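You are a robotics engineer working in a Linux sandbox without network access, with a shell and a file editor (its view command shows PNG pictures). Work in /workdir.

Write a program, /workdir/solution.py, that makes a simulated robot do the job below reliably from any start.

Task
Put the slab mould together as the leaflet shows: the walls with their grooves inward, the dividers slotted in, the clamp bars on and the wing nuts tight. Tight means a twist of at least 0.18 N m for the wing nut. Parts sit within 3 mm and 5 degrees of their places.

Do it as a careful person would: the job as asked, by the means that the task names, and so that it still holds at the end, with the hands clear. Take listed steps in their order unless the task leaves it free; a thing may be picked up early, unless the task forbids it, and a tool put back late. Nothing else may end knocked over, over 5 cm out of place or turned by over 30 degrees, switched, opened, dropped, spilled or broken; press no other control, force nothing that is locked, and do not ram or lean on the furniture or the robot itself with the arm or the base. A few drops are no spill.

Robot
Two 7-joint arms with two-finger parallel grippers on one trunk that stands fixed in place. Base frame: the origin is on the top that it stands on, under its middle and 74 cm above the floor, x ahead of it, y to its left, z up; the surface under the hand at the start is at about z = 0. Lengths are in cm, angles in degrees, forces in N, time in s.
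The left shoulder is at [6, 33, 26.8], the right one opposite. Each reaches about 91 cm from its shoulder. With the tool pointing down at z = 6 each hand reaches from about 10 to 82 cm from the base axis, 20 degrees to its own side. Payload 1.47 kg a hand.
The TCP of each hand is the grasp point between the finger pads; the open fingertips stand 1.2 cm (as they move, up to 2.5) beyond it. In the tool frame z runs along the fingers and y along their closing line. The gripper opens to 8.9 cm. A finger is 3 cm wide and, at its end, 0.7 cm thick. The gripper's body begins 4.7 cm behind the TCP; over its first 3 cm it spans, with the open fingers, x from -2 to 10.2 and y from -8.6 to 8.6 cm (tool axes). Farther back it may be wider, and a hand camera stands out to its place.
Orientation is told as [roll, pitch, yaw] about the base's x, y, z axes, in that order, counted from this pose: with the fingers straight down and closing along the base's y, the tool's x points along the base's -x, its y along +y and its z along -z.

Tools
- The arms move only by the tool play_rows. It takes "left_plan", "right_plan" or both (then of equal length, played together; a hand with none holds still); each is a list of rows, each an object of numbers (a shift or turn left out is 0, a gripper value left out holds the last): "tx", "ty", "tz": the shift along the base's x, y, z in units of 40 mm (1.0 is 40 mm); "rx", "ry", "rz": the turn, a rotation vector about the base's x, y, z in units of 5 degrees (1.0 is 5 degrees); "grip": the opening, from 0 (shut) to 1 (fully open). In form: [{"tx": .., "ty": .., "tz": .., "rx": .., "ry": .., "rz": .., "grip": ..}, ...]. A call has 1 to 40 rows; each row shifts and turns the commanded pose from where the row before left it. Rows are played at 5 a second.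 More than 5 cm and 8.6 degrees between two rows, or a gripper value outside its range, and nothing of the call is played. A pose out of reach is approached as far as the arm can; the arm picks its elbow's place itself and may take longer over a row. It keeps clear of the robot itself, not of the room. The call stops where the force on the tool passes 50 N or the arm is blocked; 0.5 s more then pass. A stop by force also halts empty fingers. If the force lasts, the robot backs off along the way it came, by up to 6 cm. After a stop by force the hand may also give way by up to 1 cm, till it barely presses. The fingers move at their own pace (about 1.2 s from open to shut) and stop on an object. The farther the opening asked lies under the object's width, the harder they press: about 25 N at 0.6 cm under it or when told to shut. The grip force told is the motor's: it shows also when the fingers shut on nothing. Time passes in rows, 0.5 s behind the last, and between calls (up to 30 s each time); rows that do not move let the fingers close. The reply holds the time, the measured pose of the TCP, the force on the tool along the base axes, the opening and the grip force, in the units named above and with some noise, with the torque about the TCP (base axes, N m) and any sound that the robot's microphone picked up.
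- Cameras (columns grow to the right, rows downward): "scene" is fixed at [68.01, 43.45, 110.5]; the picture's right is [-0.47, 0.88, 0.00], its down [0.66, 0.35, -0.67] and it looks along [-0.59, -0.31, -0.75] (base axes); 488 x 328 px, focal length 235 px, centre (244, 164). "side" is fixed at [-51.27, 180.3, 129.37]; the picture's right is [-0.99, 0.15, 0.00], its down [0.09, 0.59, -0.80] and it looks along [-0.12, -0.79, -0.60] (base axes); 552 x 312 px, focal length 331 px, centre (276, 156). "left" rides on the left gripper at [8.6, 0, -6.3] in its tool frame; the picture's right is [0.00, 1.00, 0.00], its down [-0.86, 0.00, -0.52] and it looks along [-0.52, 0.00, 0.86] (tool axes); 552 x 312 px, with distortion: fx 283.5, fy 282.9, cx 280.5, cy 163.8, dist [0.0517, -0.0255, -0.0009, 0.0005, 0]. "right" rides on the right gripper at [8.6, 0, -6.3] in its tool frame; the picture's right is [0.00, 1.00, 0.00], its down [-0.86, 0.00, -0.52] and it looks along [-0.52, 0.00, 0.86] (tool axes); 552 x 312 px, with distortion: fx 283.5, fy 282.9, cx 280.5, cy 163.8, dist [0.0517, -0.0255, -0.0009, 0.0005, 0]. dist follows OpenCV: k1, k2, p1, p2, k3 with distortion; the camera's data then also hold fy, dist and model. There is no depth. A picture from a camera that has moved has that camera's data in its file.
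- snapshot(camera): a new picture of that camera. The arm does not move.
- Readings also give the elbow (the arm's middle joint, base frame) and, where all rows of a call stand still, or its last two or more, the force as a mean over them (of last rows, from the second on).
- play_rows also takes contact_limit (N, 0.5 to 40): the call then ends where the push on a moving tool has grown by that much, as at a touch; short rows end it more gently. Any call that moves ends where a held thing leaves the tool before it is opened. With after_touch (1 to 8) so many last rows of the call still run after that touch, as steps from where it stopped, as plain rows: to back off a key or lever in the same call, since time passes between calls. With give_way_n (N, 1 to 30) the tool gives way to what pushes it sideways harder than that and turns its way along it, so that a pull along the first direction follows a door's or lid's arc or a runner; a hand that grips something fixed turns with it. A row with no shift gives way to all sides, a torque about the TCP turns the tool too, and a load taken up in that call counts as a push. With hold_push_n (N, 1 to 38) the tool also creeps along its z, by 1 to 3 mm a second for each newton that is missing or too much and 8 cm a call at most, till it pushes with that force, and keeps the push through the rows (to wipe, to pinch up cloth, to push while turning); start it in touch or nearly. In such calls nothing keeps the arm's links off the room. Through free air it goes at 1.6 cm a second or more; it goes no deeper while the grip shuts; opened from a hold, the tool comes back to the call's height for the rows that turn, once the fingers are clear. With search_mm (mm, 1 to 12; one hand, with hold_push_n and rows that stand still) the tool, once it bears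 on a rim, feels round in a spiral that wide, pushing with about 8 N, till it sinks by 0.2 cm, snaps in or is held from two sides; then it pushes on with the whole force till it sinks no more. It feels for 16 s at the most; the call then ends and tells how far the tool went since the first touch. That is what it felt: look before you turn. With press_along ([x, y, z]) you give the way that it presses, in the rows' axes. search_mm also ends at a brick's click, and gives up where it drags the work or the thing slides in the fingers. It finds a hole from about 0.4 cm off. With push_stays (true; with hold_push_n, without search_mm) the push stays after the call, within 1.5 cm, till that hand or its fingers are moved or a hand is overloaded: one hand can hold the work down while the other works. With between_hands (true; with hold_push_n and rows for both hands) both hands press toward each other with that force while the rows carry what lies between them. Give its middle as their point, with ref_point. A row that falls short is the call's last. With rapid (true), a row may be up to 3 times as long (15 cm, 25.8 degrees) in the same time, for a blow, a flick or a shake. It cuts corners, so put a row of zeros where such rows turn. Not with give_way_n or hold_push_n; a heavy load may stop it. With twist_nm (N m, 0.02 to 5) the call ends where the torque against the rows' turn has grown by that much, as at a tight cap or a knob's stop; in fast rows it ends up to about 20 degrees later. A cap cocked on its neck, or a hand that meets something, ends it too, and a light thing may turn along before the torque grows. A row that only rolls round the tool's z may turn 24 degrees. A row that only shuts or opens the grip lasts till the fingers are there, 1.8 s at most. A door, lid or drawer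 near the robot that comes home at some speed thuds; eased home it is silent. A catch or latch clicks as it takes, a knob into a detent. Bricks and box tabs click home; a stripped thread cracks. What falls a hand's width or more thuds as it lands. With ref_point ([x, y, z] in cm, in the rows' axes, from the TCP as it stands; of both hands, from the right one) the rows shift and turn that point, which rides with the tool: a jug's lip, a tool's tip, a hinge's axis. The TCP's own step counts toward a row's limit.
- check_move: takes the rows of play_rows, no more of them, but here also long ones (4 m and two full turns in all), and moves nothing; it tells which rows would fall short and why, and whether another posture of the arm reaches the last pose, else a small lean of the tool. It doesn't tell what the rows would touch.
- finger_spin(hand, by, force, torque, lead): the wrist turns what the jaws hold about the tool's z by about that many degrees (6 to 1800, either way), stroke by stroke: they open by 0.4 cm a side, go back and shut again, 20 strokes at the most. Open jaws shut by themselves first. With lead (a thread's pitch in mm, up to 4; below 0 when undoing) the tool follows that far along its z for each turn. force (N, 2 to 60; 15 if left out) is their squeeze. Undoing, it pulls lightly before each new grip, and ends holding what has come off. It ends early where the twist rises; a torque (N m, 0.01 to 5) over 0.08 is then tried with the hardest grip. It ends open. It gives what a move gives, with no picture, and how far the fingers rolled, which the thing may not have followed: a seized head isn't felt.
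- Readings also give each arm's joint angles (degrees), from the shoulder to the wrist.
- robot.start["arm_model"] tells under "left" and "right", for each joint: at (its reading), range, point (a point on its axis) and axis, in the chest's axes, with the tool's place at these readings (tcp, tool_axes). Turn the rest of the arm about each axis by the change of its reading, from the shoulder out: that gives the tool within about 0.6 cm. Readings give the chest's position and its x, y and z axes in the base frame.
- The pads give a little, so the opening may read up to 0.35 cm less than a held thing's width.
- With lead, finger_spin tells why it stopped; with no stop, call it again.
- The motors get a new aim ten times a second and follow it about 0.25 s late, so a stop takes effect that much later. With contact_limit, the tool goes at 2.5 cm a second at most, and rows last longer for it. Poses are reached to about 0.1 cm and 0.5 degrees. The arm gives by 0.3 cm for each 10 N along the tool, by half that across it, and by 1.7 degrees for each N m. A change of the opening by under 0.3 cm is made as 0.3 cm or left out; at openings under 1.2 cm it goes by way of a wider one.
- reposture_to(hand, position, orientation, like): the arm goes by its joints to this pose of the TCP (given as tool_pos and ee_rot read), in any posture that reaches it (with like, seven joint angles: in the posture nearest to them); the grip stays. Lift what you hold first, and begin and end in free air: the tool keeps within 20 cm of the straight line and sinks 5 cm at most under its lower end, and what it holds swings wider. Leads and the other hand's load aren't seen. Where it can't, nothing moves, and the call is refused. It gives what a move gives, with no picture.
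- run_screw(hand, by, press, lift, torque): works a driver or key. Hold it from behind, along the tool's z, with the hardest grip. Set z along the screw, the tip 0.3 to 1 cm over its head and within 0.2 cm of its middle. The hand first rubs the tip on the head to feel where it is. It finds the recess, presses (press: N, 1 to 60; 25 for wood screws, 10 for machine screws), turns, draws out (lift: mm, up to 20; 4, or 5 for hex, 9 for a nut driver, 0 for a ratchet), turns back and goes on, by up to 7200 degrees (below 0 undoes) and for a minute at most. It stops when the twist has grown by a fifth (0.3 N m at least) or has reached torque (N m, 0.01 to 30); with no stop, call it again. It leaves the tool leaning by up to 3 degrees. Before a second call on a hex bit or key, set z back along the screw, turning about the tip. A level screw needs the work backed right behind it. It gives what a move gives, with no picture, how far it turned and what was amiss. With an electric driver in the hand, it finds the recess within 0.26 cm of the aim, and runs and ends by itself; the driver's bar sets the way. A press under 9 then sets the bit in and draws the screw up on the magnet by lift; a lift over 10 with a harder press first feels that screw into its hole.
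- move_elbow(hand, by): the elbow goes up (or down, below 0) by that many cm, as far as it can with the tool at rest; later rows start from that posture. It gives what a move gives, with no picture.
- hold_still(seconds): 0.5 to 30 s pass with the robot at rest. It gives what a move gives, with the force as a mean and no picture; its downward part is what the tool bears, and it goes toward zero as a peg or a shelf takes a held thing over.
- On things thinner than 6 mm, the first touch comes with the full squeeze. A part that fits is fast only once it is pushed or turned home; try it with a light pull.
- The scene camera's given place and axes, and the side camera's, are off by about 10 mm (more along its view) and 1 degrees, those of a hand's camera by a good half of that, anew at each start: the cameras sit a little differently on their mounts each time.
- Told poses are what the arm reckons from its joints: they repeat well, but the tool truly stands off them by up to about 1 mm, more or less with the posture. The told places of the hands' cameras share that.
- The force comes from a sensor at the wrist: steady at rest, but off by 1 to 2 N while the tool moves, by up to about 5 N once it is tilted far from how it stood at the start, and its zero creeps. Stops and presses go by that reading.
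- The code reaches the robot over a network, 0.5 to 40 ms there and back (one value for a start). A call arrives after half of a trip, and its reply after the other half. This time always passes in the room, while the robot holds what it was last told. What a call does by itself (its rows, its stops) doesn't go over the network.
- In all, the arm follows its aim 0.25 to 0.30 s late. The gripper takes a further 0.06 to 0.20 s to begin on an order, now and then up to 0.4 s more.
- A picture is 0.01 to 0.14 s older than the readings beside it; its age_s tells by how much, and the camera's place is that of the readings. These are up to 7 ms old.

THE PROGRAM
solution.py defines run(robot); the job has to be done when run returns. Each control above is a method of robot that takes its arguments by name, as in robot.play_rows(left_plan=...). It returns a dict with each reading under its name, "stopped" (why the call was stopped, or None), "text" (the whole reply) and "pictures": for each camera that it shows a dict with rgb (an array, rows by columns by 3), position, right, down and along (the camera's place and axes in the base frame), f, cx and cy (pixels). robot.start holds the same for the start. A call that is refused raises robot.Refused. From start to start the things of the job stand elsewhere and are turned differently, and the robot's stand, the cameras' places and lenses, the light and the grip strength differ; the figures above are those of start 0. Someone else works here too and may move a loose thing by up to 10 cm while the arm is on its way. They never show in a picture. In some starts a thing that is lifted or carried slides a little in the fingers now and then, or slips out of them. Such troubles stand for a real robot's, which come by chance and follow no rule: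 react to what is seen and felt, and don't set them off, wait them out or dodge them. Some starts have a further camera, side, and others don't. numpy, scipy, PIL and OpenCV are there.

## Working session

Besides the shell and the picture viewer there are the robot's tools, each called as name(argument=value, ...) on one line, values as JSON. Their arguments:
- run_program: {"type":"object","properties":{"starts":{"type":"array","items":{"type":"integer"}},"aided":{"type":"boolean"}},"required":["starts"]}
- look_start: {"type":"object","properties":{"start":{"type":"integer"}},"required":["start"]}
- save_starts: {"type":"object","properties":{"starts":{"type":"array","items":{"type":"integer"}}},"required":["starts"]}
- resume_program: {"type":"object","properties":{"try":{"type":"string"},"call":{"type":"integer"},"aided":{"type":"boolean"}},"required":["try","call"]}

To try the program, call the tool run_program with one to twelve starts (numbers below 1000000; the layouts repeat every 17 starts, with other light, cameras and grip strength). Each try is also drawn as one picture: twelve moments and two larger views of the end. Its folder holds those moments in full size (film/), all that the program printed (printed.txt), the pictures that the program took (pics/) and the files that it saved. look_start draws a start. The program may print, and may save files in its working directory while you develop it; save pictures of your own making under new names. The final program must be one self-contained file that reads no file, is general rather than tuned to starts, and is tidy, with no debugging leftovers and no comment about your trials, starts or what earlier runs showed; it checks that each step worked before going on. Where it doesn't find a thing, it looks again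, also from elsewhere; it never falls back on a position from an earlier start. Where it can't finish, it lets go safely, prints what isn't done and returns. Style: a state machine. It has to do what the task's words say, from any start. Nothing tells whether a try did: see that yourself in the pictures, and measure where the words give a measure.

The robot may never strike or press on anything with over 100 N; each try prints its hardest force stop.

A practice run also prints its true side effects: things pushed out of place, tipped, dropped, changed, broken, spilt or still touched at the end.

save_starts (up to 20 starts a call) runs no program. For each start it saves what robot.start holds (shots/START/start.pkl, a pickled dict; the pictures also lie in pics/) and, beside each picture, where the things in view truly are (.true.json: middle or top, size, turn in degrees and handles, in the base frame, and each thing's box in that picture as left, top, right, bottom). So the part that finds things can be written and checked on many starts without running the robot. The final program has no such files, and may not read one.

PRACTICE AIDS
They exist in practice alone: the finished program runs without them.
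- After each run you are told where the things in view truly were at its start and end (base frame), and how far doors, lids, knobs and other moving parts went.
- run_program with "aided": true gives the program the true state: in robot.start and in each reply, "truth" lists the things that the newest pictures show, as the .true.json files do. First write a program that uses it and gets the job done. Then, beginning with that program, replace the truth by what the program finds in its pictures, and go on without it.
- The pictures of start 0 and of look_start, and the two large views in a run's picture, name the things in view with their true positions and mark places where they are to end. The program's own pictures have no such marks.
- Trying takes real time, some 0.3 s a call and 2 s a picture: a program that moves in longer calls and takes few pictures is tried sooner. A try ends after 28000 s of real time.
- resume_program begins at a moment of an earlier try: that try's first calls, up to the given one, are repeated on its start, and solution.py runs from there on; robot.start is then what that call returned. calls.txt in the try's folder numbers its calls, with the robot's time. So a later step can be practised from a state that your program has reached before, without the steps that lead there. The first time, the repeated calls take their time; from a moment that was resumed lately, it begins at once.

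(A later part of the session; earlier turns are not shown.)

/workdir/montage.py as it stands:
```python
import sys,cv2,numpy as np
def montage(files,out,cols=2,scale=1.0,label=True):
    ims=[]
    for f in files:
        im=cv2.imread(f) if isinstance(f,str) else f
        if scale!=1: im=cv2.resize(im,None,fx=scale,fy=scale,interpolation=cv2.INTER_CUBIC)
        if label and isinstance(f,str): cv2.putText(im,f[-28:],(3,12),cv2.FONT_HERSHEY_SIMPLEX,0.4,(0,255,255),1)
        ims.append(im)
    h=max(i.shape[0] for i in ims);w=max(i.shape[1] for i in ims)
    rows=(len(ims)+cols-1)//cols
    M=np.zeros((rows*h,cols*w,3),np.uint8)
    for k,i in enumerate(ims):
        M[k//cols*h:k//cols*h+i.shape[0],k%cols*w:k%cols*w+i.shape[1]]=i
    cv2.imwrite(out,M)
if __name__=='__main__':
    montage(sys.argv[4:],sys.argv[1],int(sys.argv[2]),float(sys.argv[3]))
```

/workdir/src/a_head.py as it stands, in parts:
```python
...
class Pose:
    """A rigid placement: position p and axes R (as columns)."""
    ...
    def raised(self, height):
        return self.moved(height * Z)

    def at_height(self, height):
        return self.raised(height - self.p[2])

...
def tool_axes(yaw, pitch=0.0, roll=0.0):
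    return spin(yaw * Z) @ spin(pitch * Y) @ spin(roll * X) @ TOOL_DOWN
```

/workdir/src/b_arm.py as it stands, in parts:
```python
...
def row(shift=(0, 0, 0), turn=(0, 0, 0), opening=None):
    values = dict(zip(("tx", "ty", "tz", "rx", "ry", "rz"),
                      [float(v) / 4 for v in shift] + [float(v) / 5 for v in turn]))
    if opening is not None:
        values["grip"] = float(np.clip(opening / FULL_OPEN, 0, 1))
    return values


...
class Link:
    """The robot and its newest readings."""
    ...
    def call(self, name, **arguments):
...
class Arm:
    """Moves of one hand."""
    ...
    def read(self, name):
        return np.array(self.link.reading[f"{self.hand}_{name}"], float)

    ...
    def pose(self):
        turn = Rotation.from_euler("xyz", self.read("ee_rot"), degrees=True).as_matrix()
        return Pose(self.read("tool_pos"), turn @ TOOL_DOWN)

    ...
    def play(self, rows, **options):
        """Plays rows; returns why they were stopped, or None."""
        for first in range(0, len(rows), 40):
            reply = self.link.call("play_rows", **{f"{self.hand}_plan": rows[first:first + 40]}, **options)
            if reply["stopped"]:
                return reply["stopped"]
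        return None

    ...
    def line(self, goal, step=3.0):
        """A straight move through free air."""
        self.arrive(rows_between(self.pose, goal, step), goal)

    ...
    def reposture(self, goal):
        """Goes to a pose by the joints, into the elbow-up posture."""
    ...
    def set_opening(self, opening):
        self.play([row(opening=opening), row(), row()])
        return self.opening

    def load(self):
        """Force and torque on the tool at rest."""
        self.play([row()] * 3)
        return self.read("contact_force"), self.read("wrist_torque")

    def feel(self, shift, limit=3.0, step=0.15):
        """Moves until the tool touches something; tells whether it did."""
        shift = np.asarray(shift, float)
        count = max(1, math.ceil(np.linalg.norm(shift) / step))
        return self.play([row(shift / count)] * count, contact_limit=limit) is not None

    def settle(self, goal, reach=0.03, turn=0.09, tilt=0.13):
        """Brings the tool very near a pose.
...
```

View /workdir/tmp/m1.png

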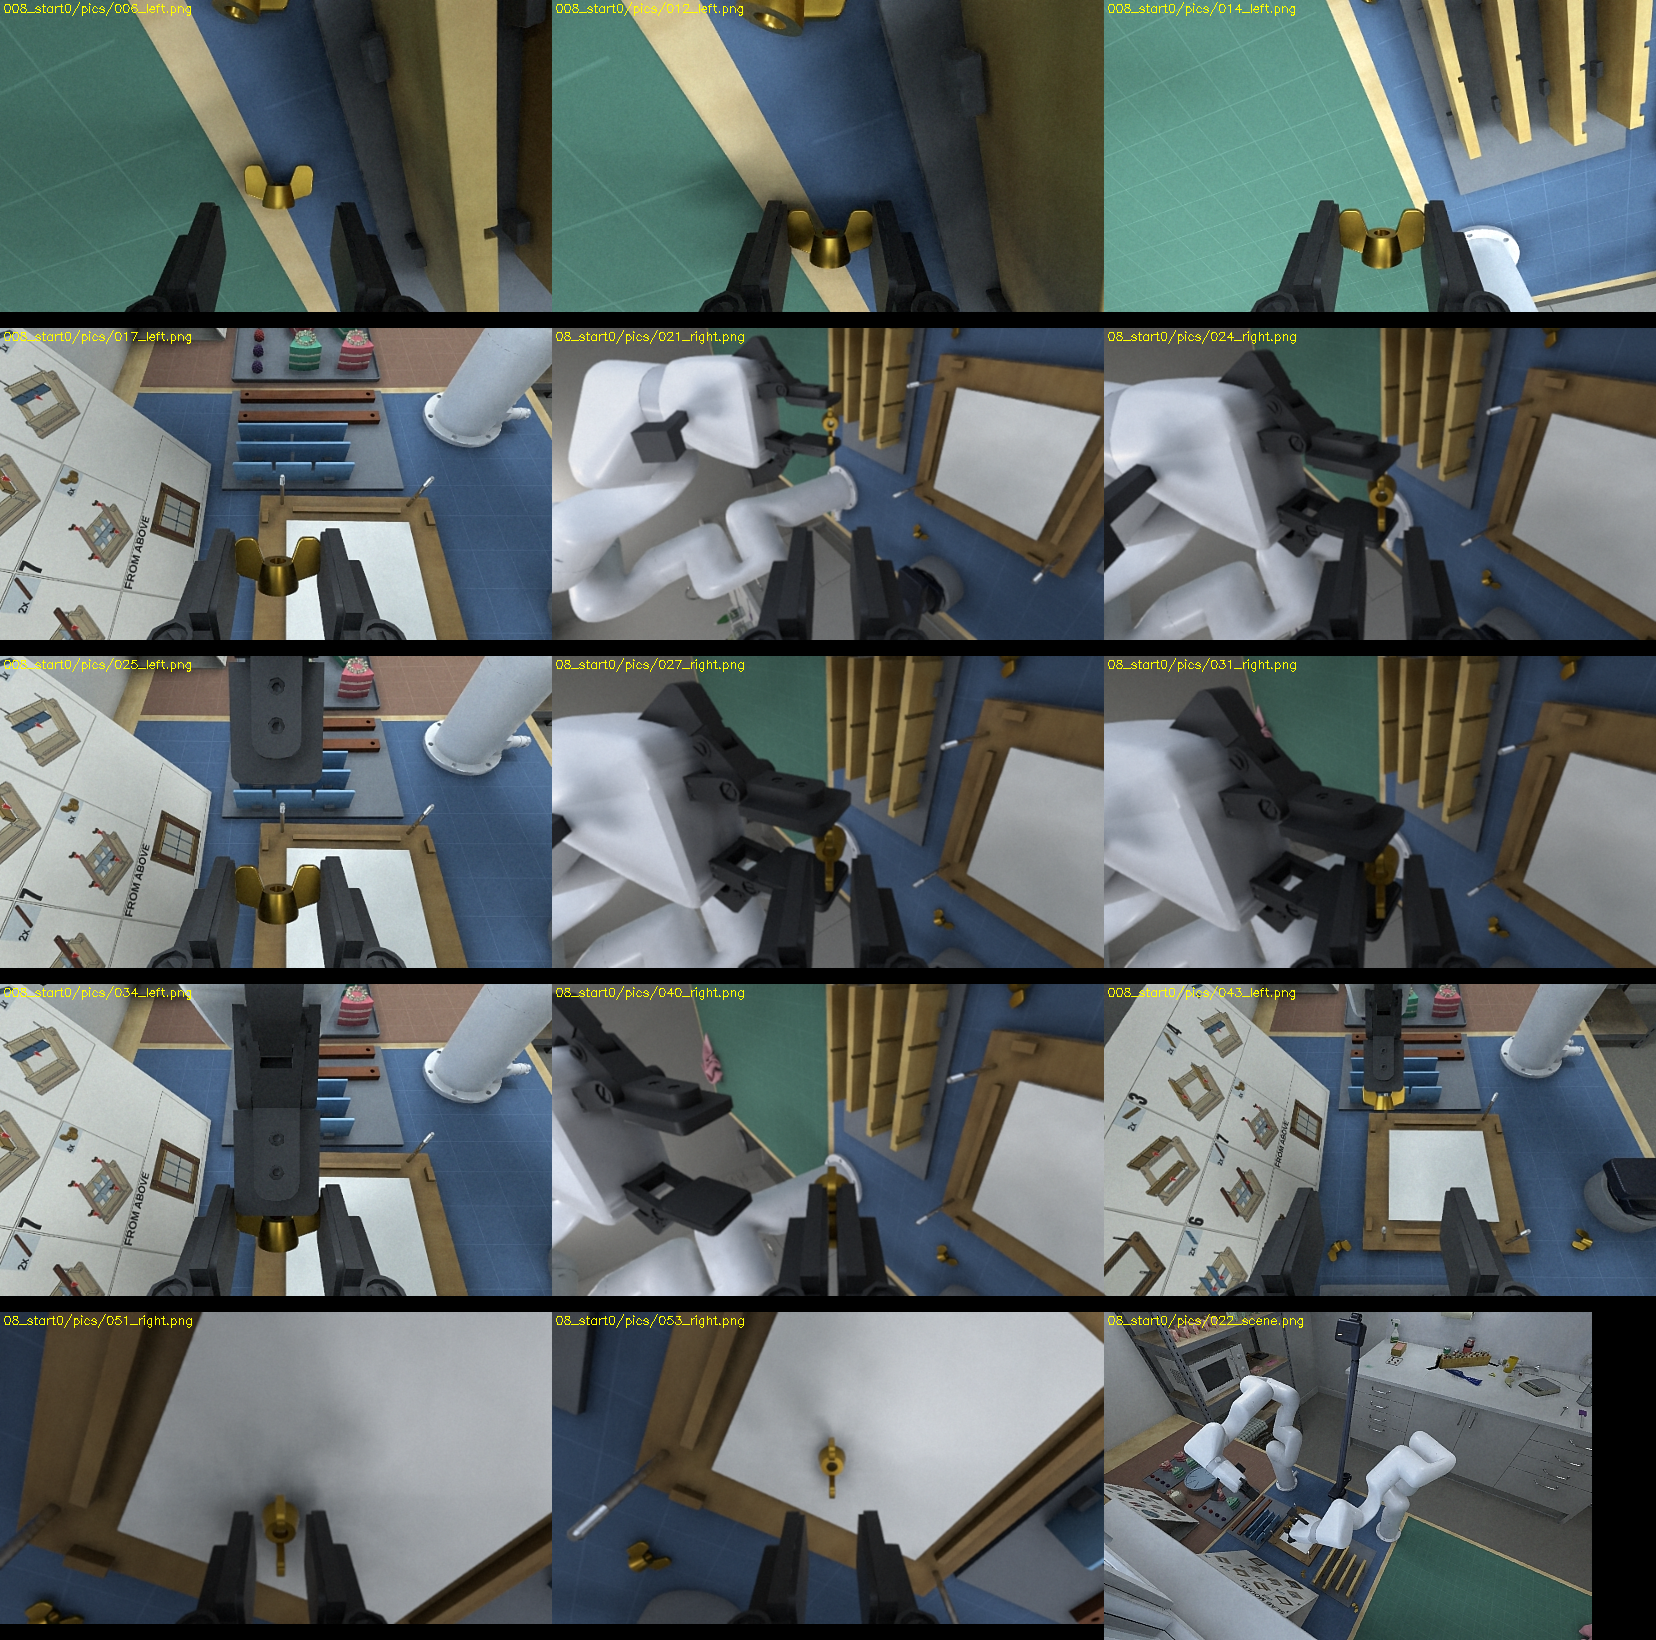

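```bash
cd /workdir && cat > exp2.py <<'EOF'

def run(robot):
    np.set_printoptions(precision=2,suppress=True,linewidth=200)
    link=Link(robot)
    import pickle
    s0=pickle.load(open('/workdir/shots/0/start.pkl','rb')) if 'arm_model' not in robot.start else None
    print(list(robot.start.keys()))
    L,R=Arm(link,'left'),Arm(link,'right')
    out=open('out.txt','w')
    link.call('hold_still',seconds=0.5)
    def st(tag,a):
        print(tag,a.hand,a.pose.p,a.read('ee_rot'),a.read('joint angles'),'F',a.read('contact_force'),'T',a.read('wrist_torque'),'w',a.opening,a.read('grasp_force'),file=out,flush=True)
    def snap(c):
        r=link.call('snapshot',camera=c); print('  snap',c,[{k:v for k,v in t.items() if k not in('box','name')} for t in r['truth'] if t['name']=='wing nut' and t['centre'][2]>2],file=out,flush=True)
    def txt(): print('   ',link.reading['text'][:700].replace('\n',' | '),file=out,flush=True)
    P=Pose([25.03,-1.99,20],tool_axes(-150))
    R.line(P.at_height(6.6)); R.set_opening(0); st('grip',R)
    R.line(P); snap('right')
    S=Pose([37.59,-15.34,20],tool_axes(-60))
    R.reposture(S); st('over',R)
    R.line(S.at_height(9.4+4.1+0.4)); R.settle(S.at_height(9.4+4.1+0.4)); st('hover',R); snap('right')
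    print(R.feel([0,0,-1.5],3),file=out); st('touch',R); txt(); snap('right')
    r=R.play([row(turn=[0,0,-15])]*12,hold_push_n=5); st('turn',R); txt(); snap('right')
    for k in range(4):
        z=R.pose.p[2]
        R.set_opening(1.5); R.line(R.pose.raised(2)); snap('right'); R.play([row(turn=[0,0,22.5])]*8+[row()]); R.feel([0,0,-2],3);st('down',R); R.set_opening(0); st('grip',R)
        r=R.play([row([0,0,-.05/12],turn=[0,0,-15])]*12,twist_nm=0.3); st('turn',R); txt(); snap('right')
    r=link.call('finger_spin',hand='right',by=360,force=15,torque=0.3,lead=1.0); st('spin',R); txt(); snap('right')
EOF
cat src/a_head.py src/b_arm.py exp2.py > solution.py
```

```text
(no output)
```

resume_program(try="008_start0", call=45, aided=true)

```text
start 0: the program ran to its end; ended at 168 s after 56 calls; force stops 0; side effects: none; picture: runs/009_start0/film.png
truly, at the start (base frame, cm): slab mould base middle [28.8, -4.2, 4.7], turned 179.0 degrees; long wall middle [35.9, 20.0, 3.3], turned -180.0 degrees; short wall middle [35.9, 30.0, 3.3], turned -180.0 degrees; one-slot divider middle [35.9, -23.9, 3.0], turned -180.0 degrees; clamp bar middle [32.9, -32.4, 1.4], turned -180.0 degrees; long wall middle [35.9, 15.0, 3.3], turned -180.0 degrees; short wall middle [35.9, 25.0, 3.3], turned -180.0 degrees; one-slot divider middle [35.9, -27.6, 3.0], turned -180.0 degrees; clamp bar middle [32.9, -37.6, 1.4], turned -180.0 degrees; two-slot divider middle [35.9, -20.2, 3.0], turned -180.0 degrees; wing nut middle [45.4, 34.6, 0.6], turned 52.0 degrees; wing nut middle [44.7, 7.8, 0.6], turned -144.0 degrees; wing nut middle [36.7, 36.7, 0.6], turned 69.0 degrees; parts holder middle [32.9, -29.2, 1.0], turned -90.0 degrees; leaflet middle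 [58.6, -2.1, 13.3], turned -90.0 degrees; parts holder middle [32.9, 22.5, 1.0], turned -90.0 degrees
truly, at the end (base frame, cm): slab mould base middle [28.8, -4.2, 4.7], turned 179.0 degrees; long wall middle [35.9, 20.0, 3.3], turned -180.0 degrees; short wall middle [35.9, 30.0, 3.3], turned -180.0 degrees; one-slot divider middle [35.9, -23.9, 3.0], turned -180.0 degrees; clamp bar middle [32.9, -32.4, 1.4], turned -180.0 degrees; long wall middle [35.9, 15.0, 3.3], turned -180.0 degrees; short wall middle [35.9, 25.0, 3.3], turned -180.0 degrees; one-slot divider middle [35.9, -27.6, 3.0], turned -180.0 degrees; clamp bar middle [32.9, -37.6, 1.4], turned -180.0 degrees; two-slot divider middle [35.9, -20.2, 3.0], turned -180.0 degrees; wing nut middle [45.4, 34.6, 0.6], turned 52.0 degrees; wing nut middle [44.7, 7.8, 0.6], turned -144.0 degrees; wing nut middle [37.6, -15.4, 9.6], turned -60.0 degrees; parts holder middle [32.9, -29.2, 1.0], turned -90.0 degrees; leaflet middle [58.6, -2.1, 13.3], turned -90.0 degrees; parts holder middle [32.9, 22.5, 1.0], turned -90.0 degrees
['stopped', 'text', 'clock', 'left_tool_pos', 'left_ee_rot', 'left_contact_force', 'left_wrist_torque', 'left_gripper_width', 'left_grasp_force', 'left_joint angles', 'left_elbow', 'right_tool_pos', 'right_ee_rot', 'right_contact_force', 'right_wrist_torque', 'right_gripper_width', 'right_grasp_force', 'right_joint angles', 'right_elbow', 'chest position', 'chest axes', 'taken', 'truth', 'pictures', 'arm_model']
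```

```bash
cd /workdir && cat runs/009_start0/out.txt; ls runs/009_start0/pics; P=runs/009_start0/pics; python3 montage.py tmp/m1.png 3 1 $(ls $P/*_right.png | tail -12)
```

```text
grip right [25.06 -2.05  6.57] [   0.     0.  -150.2] [-19.4 -10.4  80.  149.8  18.9  33.4  14.7] F [-0.1  0.   0. ] T [ 0.   -0.01  0.  ] w 0.37 22.7
  snap right [{'centre': [25.0, -2.0, 17.2], 'size': [3.5, 1.7, 2.1], 'yaw': 30.0, 'tilt': 1, 'foot_top_z': [16.1, 18.2]}]
over right [ 37.56 -15.36  20.  ] [  0.    0.  -59.9] [ 28.8 -19.    0.4 140.9   0.1  58.1 -91.1] F [ 0.  -0.3  0.2] T [ 0.04 -0.03  0.  ] w 0.37 22.4
hover right [ 37.58 -15.32  13.9 ] [  0.   0. -60.] [ 28.7 -13.2   0.6 146.7   0.2  46.6 -90.9] F [ 0.1 -0.3 -0.4] T [0.04 0.   0.01] w 0.37 23.1
  snap right [{'centre': [37.6, -15.4, 11.0], 'size': [3.5, 1.7, 2.1], 'yaw': 120.0, 'tilt': 1, 'foot_top_z': [9.9, 12.1]}]
True
touch right [ 37.6  -15.31  12.74] [  0.   0. -60.] [ 28.7 -11.7   0.6 147.5   0.2  44.3 -91. ] F [-0.3  0.3  0.2] T [ 0.06 -0.01  0.  ] w 0.37 22.9
    clock: 75.8 | left_tool_pos: [35.03, 40.01, 30.03] | left_ee_rot: [0.0, 0.0, 120.0] | left_contact_force: [0.1, -0.7, 0.4] | left_wrist_torque: [0.11, 0.01, -0.01] | left_gripper_width: 5.03 | left_grasp_force: 0.1 | left_joint angles: [-1.0, -36.3, -9.4, 136.6, -5.7, 79.4, -67.6] | left_elbow: [-7.2, 33.61, 53.51] | right_tool_pos: [37.6, -15.31, 12.74] | right_ee_rot: [0.0, 0.0, -60.0] | right_contact_force: [-0.3, 0.3, 0.2] | right_wrist_torque: [0.06, -0.01, 0.0] | right_gripper_width: 0.37 | right_grasp_force: 22.9 | right_joint angles: [28.7, -11.7, 0.6, 147.5, 0.2, 44.3, -91.0] | right_elbow: [5.3, -33.3, 56.59] | right joints allow a turn about the tool's z of: [310.0, -90.0] | chest position: [0.01, 0.0, 26.81] | chest 
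  snap right [{'centre': [37.6, -15.3, 9.8], 'size': [3.5, 1.7, 2.1], 'yaw': 120.0, 'tilt': 0, 'foot_top_z': [8.8, 10.9]}]
turn right [ 37.63 -15.36  12.69] [ -0.1   0.  120.1] [  9.1 -12.4  20.1 147.5   6.1  44.3  84.3] F [-2.3 -1.5  5.6] T [-0.01  0.04  0.04] w 0.37 22.9
    clock: 78.8 | left_tool_pos: [35.03, 40.01, 30.03] | left_ee_rot: [0.0, 0.0, 120.0] | left_contact_force: [-0.1, -0.4, 0.6] | left_wrist_torque: [0.08, -0.01, -0.01] | left_gripper_width: 5.03 | left_grasp_force: 0.1 | left_joint angles: [-1.0, -36.3, -9.4, 136.6, -5.7, 79.4, -67.6] | left_elbow: [-7.2, 33.61, 53.51] | right_tool_pos: [37.63, -15.36, 12.69] | right_ee_rot: [-0.1, 0.0, 120.1] | right_contact_force: [-2.3, -1.5, 5.6] | right_wrist_torque: [-0.01, 0.04, 0.04] | right_gripper_width: 0.37 | right_grasp_force: 22.9 | right_joint angles: [9.1, -12.4, 20.1, 147.5, 6.1, 44.3, 84.3] | right_elbow: [4.31, -31.39, 56.51] | right joints allow a turn about the tool's z of: [130.0, -270.0] | chest position: [0.01, 0.0, 26.81
  snap right [{'centre': [37.6, -15.3, 9.8], 'size': [3.5, 1.7, 2.1], 'yaw': -60.0, 'tilt': 0, 'foot_top_z': [8.7, 10.8]}]
  snap right [{'centre': [37.6, -15.3, 9.8], 'size': [3.5, 1.7, 2.1], 'yaw': -60.0, 'tilt': 0, 'foot_top_z': [8.7, 10.8]}]
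down right [ 37.61 -15.34  12.53] [  0.1   0.  -59.8] [ 30.5 -11.6  -1.4 147.7  -0.4  43.7 -90.7] F [0.1 0.1 0. ] T [-0.02  0.01  0.  ] w 1.5 0.1
grip right [ 37.62 -15.33  12.53] [  0.1   0.  -59.8] [ 30.5 -11.6  -1.3 147.7  -0.4  43.7 -90.7] F [0.4 0.1 0.1] T [ 0.03 -0.01 -0.01] w 0.37 22.8
turn right [ 37.62 -15.34  12.48] [ -0.1  -0.1 120.1] [ 10.8 -12.1  18.5 147.7   5.6  43.8  84.8] F [0.6 0.3 0.1] T [ 0.03 -0.03  0.  ] w 0.37 22.9
    clock: 92.7 | left_tool_pos: [35.04, 40.01, 30.03] | left_ee_rot: [0.0, 0.0, 120.0] | left_contact_force: [-0.1, -0.5, 0.3] | left_wrist_torque: [0.09, -0.03, 0.0] | left_gripper_width: 5.03 | left_grasp_force: 0.1 | left_joint angles: [-1.0, -36.3, -9.4, 136.6, -5.7, 79.4, -67.6] | left_elbow: [-7.2, 33.61, 53.51] | right_tool_pos: [37.62, -15.34, 12.48] | right_ee_rot: [-0.1, -0.1, 120.1] | right_contact_force: [0.6, 0.3, 0.1] | right_wrist_torque: [0.03, -0.03, 0.0] | right_gripper_width: 0.37 | right_grasp_force: 22.9 | right_joint angles: [10.8, -12.1, 18.5, 147.7, 5.6, 43.8, 84.8] | right_elbow: [4.5, -31.61, 56.49] | right joints allow a turn about the tool's z of: [130.0, -270.0] | chest position: [0.01, 0.0, 26.81] | ch
  snap right [{'centre': [37.6, -15.3, 9.7], 'size': [3.5, 1.7, 2.1], 'yaw': 120.0, 'tilt': 0, 'foot_top_z': [8.7, 10.8]}]
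  snap right [{'centre': [37.6, -15.4, 9.7], 'size': [3.5, 1.7, 2.1], 'yaw': 120.0, 'tilt': 0, 'foot_top_z': [8.7, 10.8]}]
down right [ 37.65 -15.36  12.59] [  0.1   0.  -59.9] [ 31.8 -11.6  -2.6 147.7  -0.8  43.8 -90.3] F [-0.1 -0.5 -0.4] T [ 0.08 -0.02  0.  ] w 1.5 0.1
grip right [ 37.62 -15.38  12.57] [  0.1   0.  -59.9] [ 31.8 -11.6  -2.6 147.7  -0.8  43.8 -90.3] F [-1.2 -0.7 -0.1] T [-0.01  0.    0.01] w 0.37 22.3
turn right [ 37.57 -15.4   12.51] [  0.   -0.1 120.2] [ 11.8 -12.2  17.5 147.8   5.4  43.9  84.8] F [ 0.4 -0.2  0.3] T [ 0.03 -0.02 -0.02] w 0.37 22.9
    clock: 107.5 | left_tool_pos: [35.04, 40.0, 30.02] | left_ee_rot: [0.0, 0.0, 120.0] | left_contact_force: [-0.1, -0.6, 0.3] | left_wrist_torque: [0.11, -0.01, -0.01] | left_gripper_width: 5.03 | left_grasp_force: 0.0 | left_joint angles: [-1.0, -36.3, -9.4, 136.6, -5.7, 79.4, -67.6] | left_elbow: [-7.2, 33.61, 53.51] | right_tool_pos: [37.57, -15.4, 12.51] | right_ee_rot: [0.0, -0.1, 120.2] | right_contact_force: [0.4, -0.2, 0.3] | right_wrist_torque: [0.03, -0.02, -0.02] | right_gripper_width: 0.37 | right_grasp_force: 22.9 | right_joint angles: [11.8, -12.2, 17.5, 147.8, 5.4, 43.9, 84.8] | right_elbow: [4.41, -31.7, 56.5] | right joints allow a turn about the tool's z of: [90.0, -270.0] | chest position: [0.01, 0.0, 26.81] | c
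  snap right [{'centre': [37.6, -15.4, 9.7], 'size': [3.5, 1.7, 2.1], 'yaw': -60.0, 'tilt': 0, 'foot_top_z': [8.6, 10.7]}]
  snap right [{'centre': [37.6, -15.4, 9.7], 'size': [3.5, 1.7, 2.1], 'yaw': -60.0, 'tilt': 0, 'foot_top_z': [8.6, 10.7]}]
down right [ 37.65 -15.38  12.6 ] [  0.1  -0.1 -60. ] [ 35.4 -11.7  -6.3 147.7  -1.9  43.9 -89.3] F [-0.4 -0.2  0.1] T [ 0.03 -0.06 -0.01] w 1.5 0.0
grip right [ 37.6  -15.42  12.57] [  0.   -0.1 -60.1] [ 35.4 -11.7  -6.3 147.7  -1.9  44.  -89.3] F [-2.4 -1.5  0.1] T [ 0.    0.   -0.03] w 0.37 22.2
turn right [ 37.59 -15.36  12.51] [  0.3  -0.2 119.8] [ 15.2 -11.7  14.  147.4   4.2  44.3  86.1] F [-3.3 -2.3  0.3] T [ 0.01 -0.05  0.02] w 0.37 22.7
    clock: 121.2 | left_tool_pos: [35.03, 40.01, 30.03] | left_ee_rot: [0.0, 0.0, 120.0] | left_contact_force: [0.0, -0.5, 0.3] | left_wrist_torque: [0.08, -0.01, -0.01] | left_gripper_width: 5.03 | left_grasp_force: 0.1 | left_joint angles: [-1.0, -36.3, -9.4, 136.6, -5.7, 79.4, -67.6] | left_elbow: [-7.2, 33.61, 53.51] | right_tool_pos: [37.59, -15.36, 12.51] | right_ee_rot: [0.3, -0.2, 119.8] | right_contact_force: [-3.3, -2.3, 0.3] | right_wrist_torque: [0.01, -0.05, 0.02] | right_gripper_width: 0.37 | right_grasp_force: 22.7 | right_joint angles: [15.2, -11.7, 14.0, 147.4, 4.2, 44.3, 86.1] | right_elbow: [4.8, -32.02, 56.51] | right joints allow a turn about the tool's z of: [90.0, -270.0] | chest position: [0.01, 0.0, 26.81]
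  snap right [{'centre': [37.6, -15.4, 9.6], 'size': [3.5, 1.7, 2.1], 'yaw': 120.0, 'tilt': 0, 'foot_top_z': [8.6, 10.7]}]
  snap right [{'centre': [37.6, -15.4, 9.6], 'size': [3.5, 1.7, 2.1], 'yaw': 120.0, 'tilt': 0, 'foot_top_z': [8.6, 10.7]}]
down right [ 37.64 -15.3   12.67] [  0.2  -0.1 -60.2] [ 38.4 -11.9  -9.2 147.7  -2.9  43.9 -88.4] F [-0.7 -0.2  0.2] T [ 0.04 -0.11  0.  ] w 1.5 0.0
grip right [ 37.57 -15.33  12.62] [  0.1  -0.1 -60.2] [ 38.4 -11.9  -9.2 147.7  -2.9  44.  -88.4] F [-2.8 -1.2 -0.1] T [-0.04 -0.04  0.01] w 0.37 22.5
turn right [ 37.6  -15.41  12.59] [ -0.1   0.  120. ] [ 17.7 -12.   11.5 147.8   3.5  43.8  86.4] F [ 0.8 -2.2  0.3] T [ 0.02 -0.11  0.04] w 0.37 22.2
    clock: 134.0 | left_tool_pos: [35.04, 40.0, 30.03] | left_ee_rot: [0.0, 0.0, 120.0] | left_contact_force: [-0.2, -0.5, 0.3] | left_wrist_torque: [0.1, -0.04, 0.0] | left_gripper_width: 5.03 | left_grasp_force: 0.0 | left_joint angles: [-1.0, -36.3, -9.4, 136.6, -5.7, 79.4, -67.6] | left_elbow: [-7.2, 33.61, 53.51] | right_tool_pos: [37.6, -15.41, 12.59] | right_ee_rot: [-0.1, 0.0, 120.0] | right_contact_force: [0.8, -2.2, 0.3] | right_wrist_torque: [0.02, -0.11, 0.04] | right_gripper_width: 0.37 | right_grasp_force: 22.2 | right_joint angles: [17.7, -12.0, 11.5, 147.8, 3.5, 43.8, 86.4] | right_elbow: [4.71, -32.29, 56.48] | right joints allow a turn about the tool's z of: [90.0, -270.0] | chest position: [0.01, 0.0, 26.81] | che
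  snap right [{'centre': [37.6, -15.4, 9.6], 'size': [3.5, 1.7, 2.1], 'yaw': -60.0, 'tilt': 0, 'foot_top_z': [8.5, 10.6]}]
spin right [ 37.59 -15.38  12.57] [  0.   -0.1 120.1] [ 12.9 -12.1  16.3 147.7   5.1  44.   85.1] F [-0.5 -0.3  0.1] T [ 0.05 -0.07  0.01] w 1.29 0.1
    clock: 168.4 | left_tool_pos: [35.03, 40.01, 30.03] | left_ee_rot: [0.0, 0.0, 120.0] | left_contact_force: [-0.2, -0.4, 0.3] | left_mean force: [-0.25, -0.37, 0.27] | left_wrist_torque: [0.07, -0.04, 0.0] | left_gripper_width: 5.03 | left_grasp_force: 0.0 | left_joint angles: [-1.0, -36.3, -9.4, 136.6, -5.7, 79.4, -67.6] | left_elbow: [-7.2, 33.61, 53.51] | right_tool_pos: [37.59, -15.38, 12.57] | right_ee_rot: [0.0, -0.1, 120.1] | right_contact_force: [-0.5, -0.3, 0.1] | right_mean force: [-0.39, -0.1, 0.01] | right_wrist_torque: [0.05, -0.07, 0.01] | right_gripper_width: 1.29 | right_grasp_force: 0.1 | right_joint angles: [12.9, -12.1, 16.3, 147.7, 5.1, 44.0, 85.1] | right_elbow: [4.5, -31.8, 56.48] | chest position: [0.01, 0.
  snap right [{'centre': [37.6, -15.4, 9.6], 'size': [3.5, 1.7, 2.1], 'yaw': -60.0, 'tilt': 0, 'foot_top_z': [8.5, 10.6]}]
054_right.json
054_right.png
060_right.json
060_right.png
075_right.json
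075_right.png
078_right.json
078_right.png
080_right.json
080_right.png
084_right.json
084_right.png
091_right.json
091_right.png
094_right.json
094_right.png
101_right.json
101_right.png
104_right.json
104_right.png
110_right.json
110_right.png
114_right.json
114_right.png
120_right.json
120_right.png
123_right.json
123_right.png
```

View /workdir/tmp/m1.png

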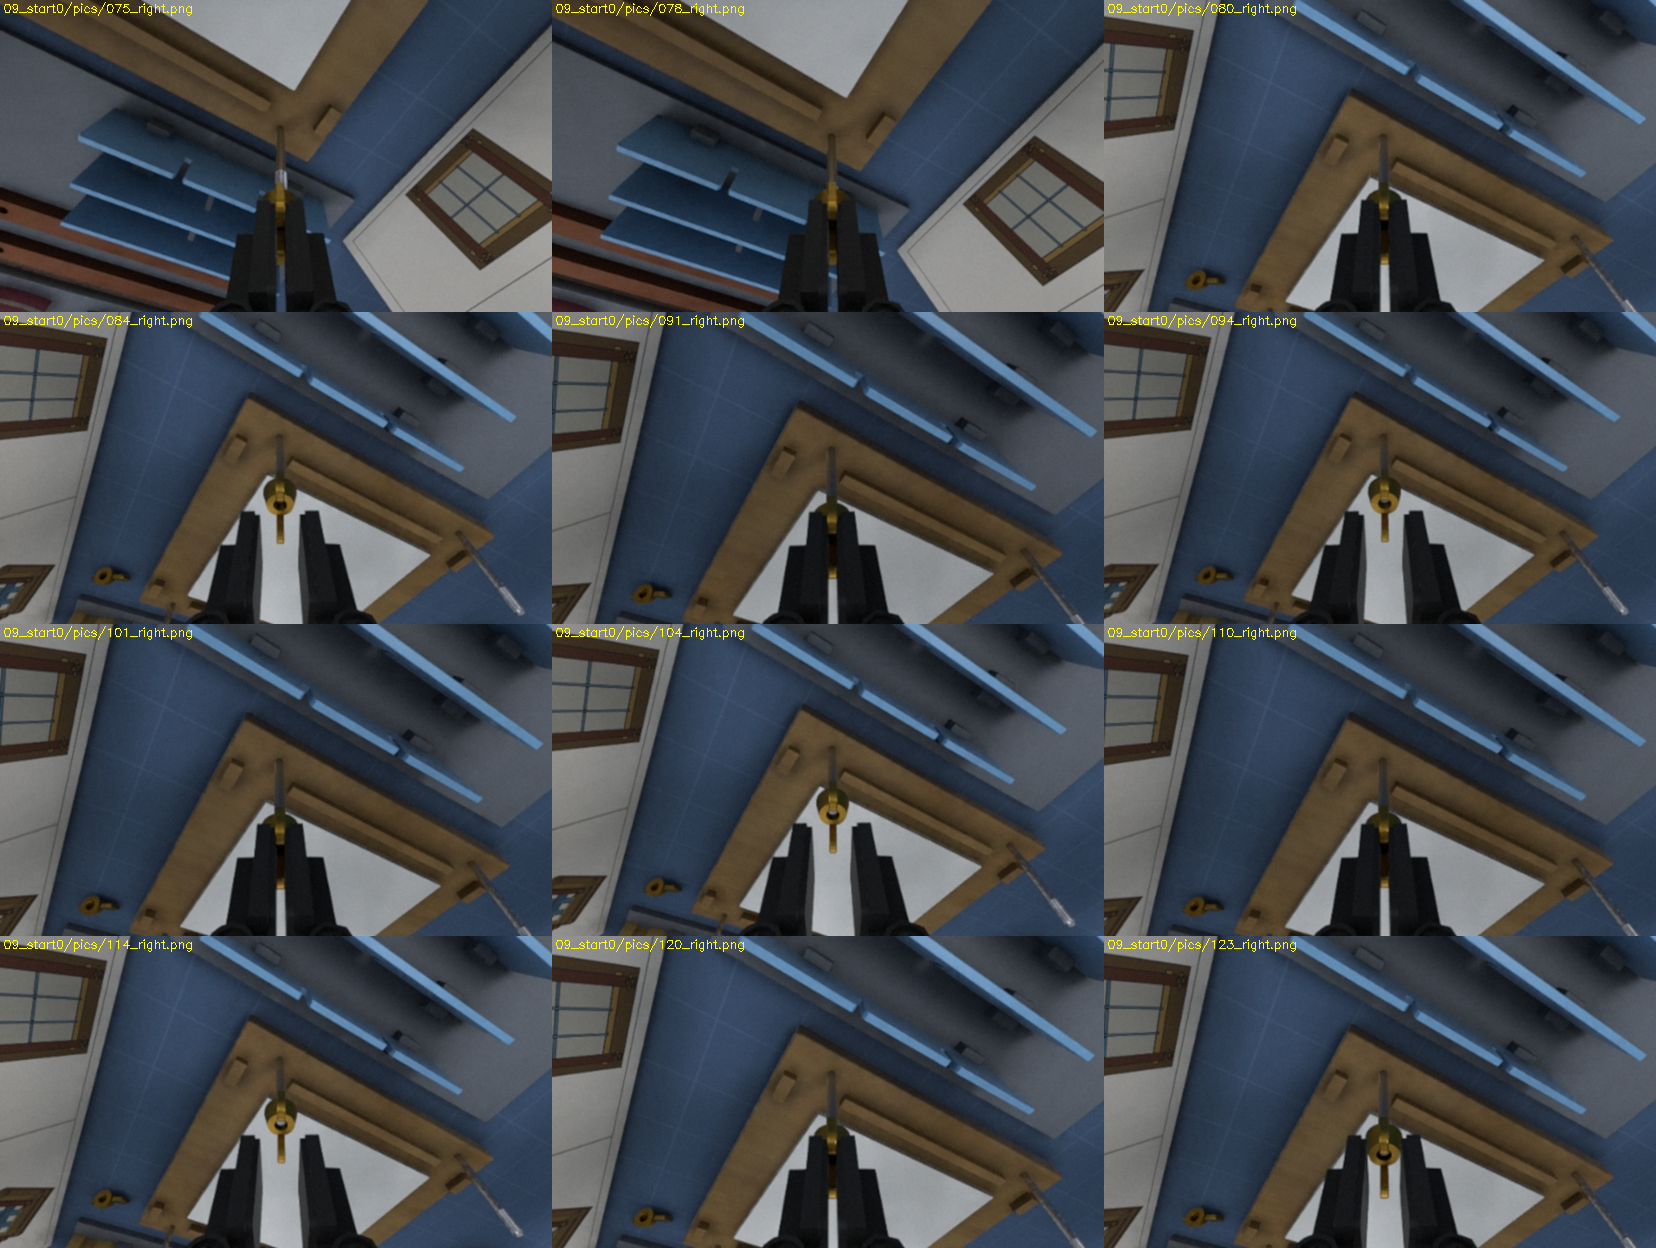

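```bash
cd /workdir
ls shots/0 shots/0/pics; python3 montage.py tmp/m1.png 4 0.85 $(for i in 0 1 2 3 4 5 6 7; do ls shots/$i/pics/*left.png shots/$i/pics/*right.png; done); python3 montage.py tmp/m2.png 4 0.85 $(for i in 8 9 10 11 12 13 14 15 16; do ls shots/$i/pics/*left.png shots/$i/pics/*right.png; done)
```

```text
shots/0:
pics
start.pkl

shots/0/pics:
000_left.json
000_left.png
000_left.true.json
000_right.json
000_right.png
000_right.true.json
000_scene.json
000_scene.png
000_scene.true.json
000_side.json
000_side.png
000_side.true.json
```

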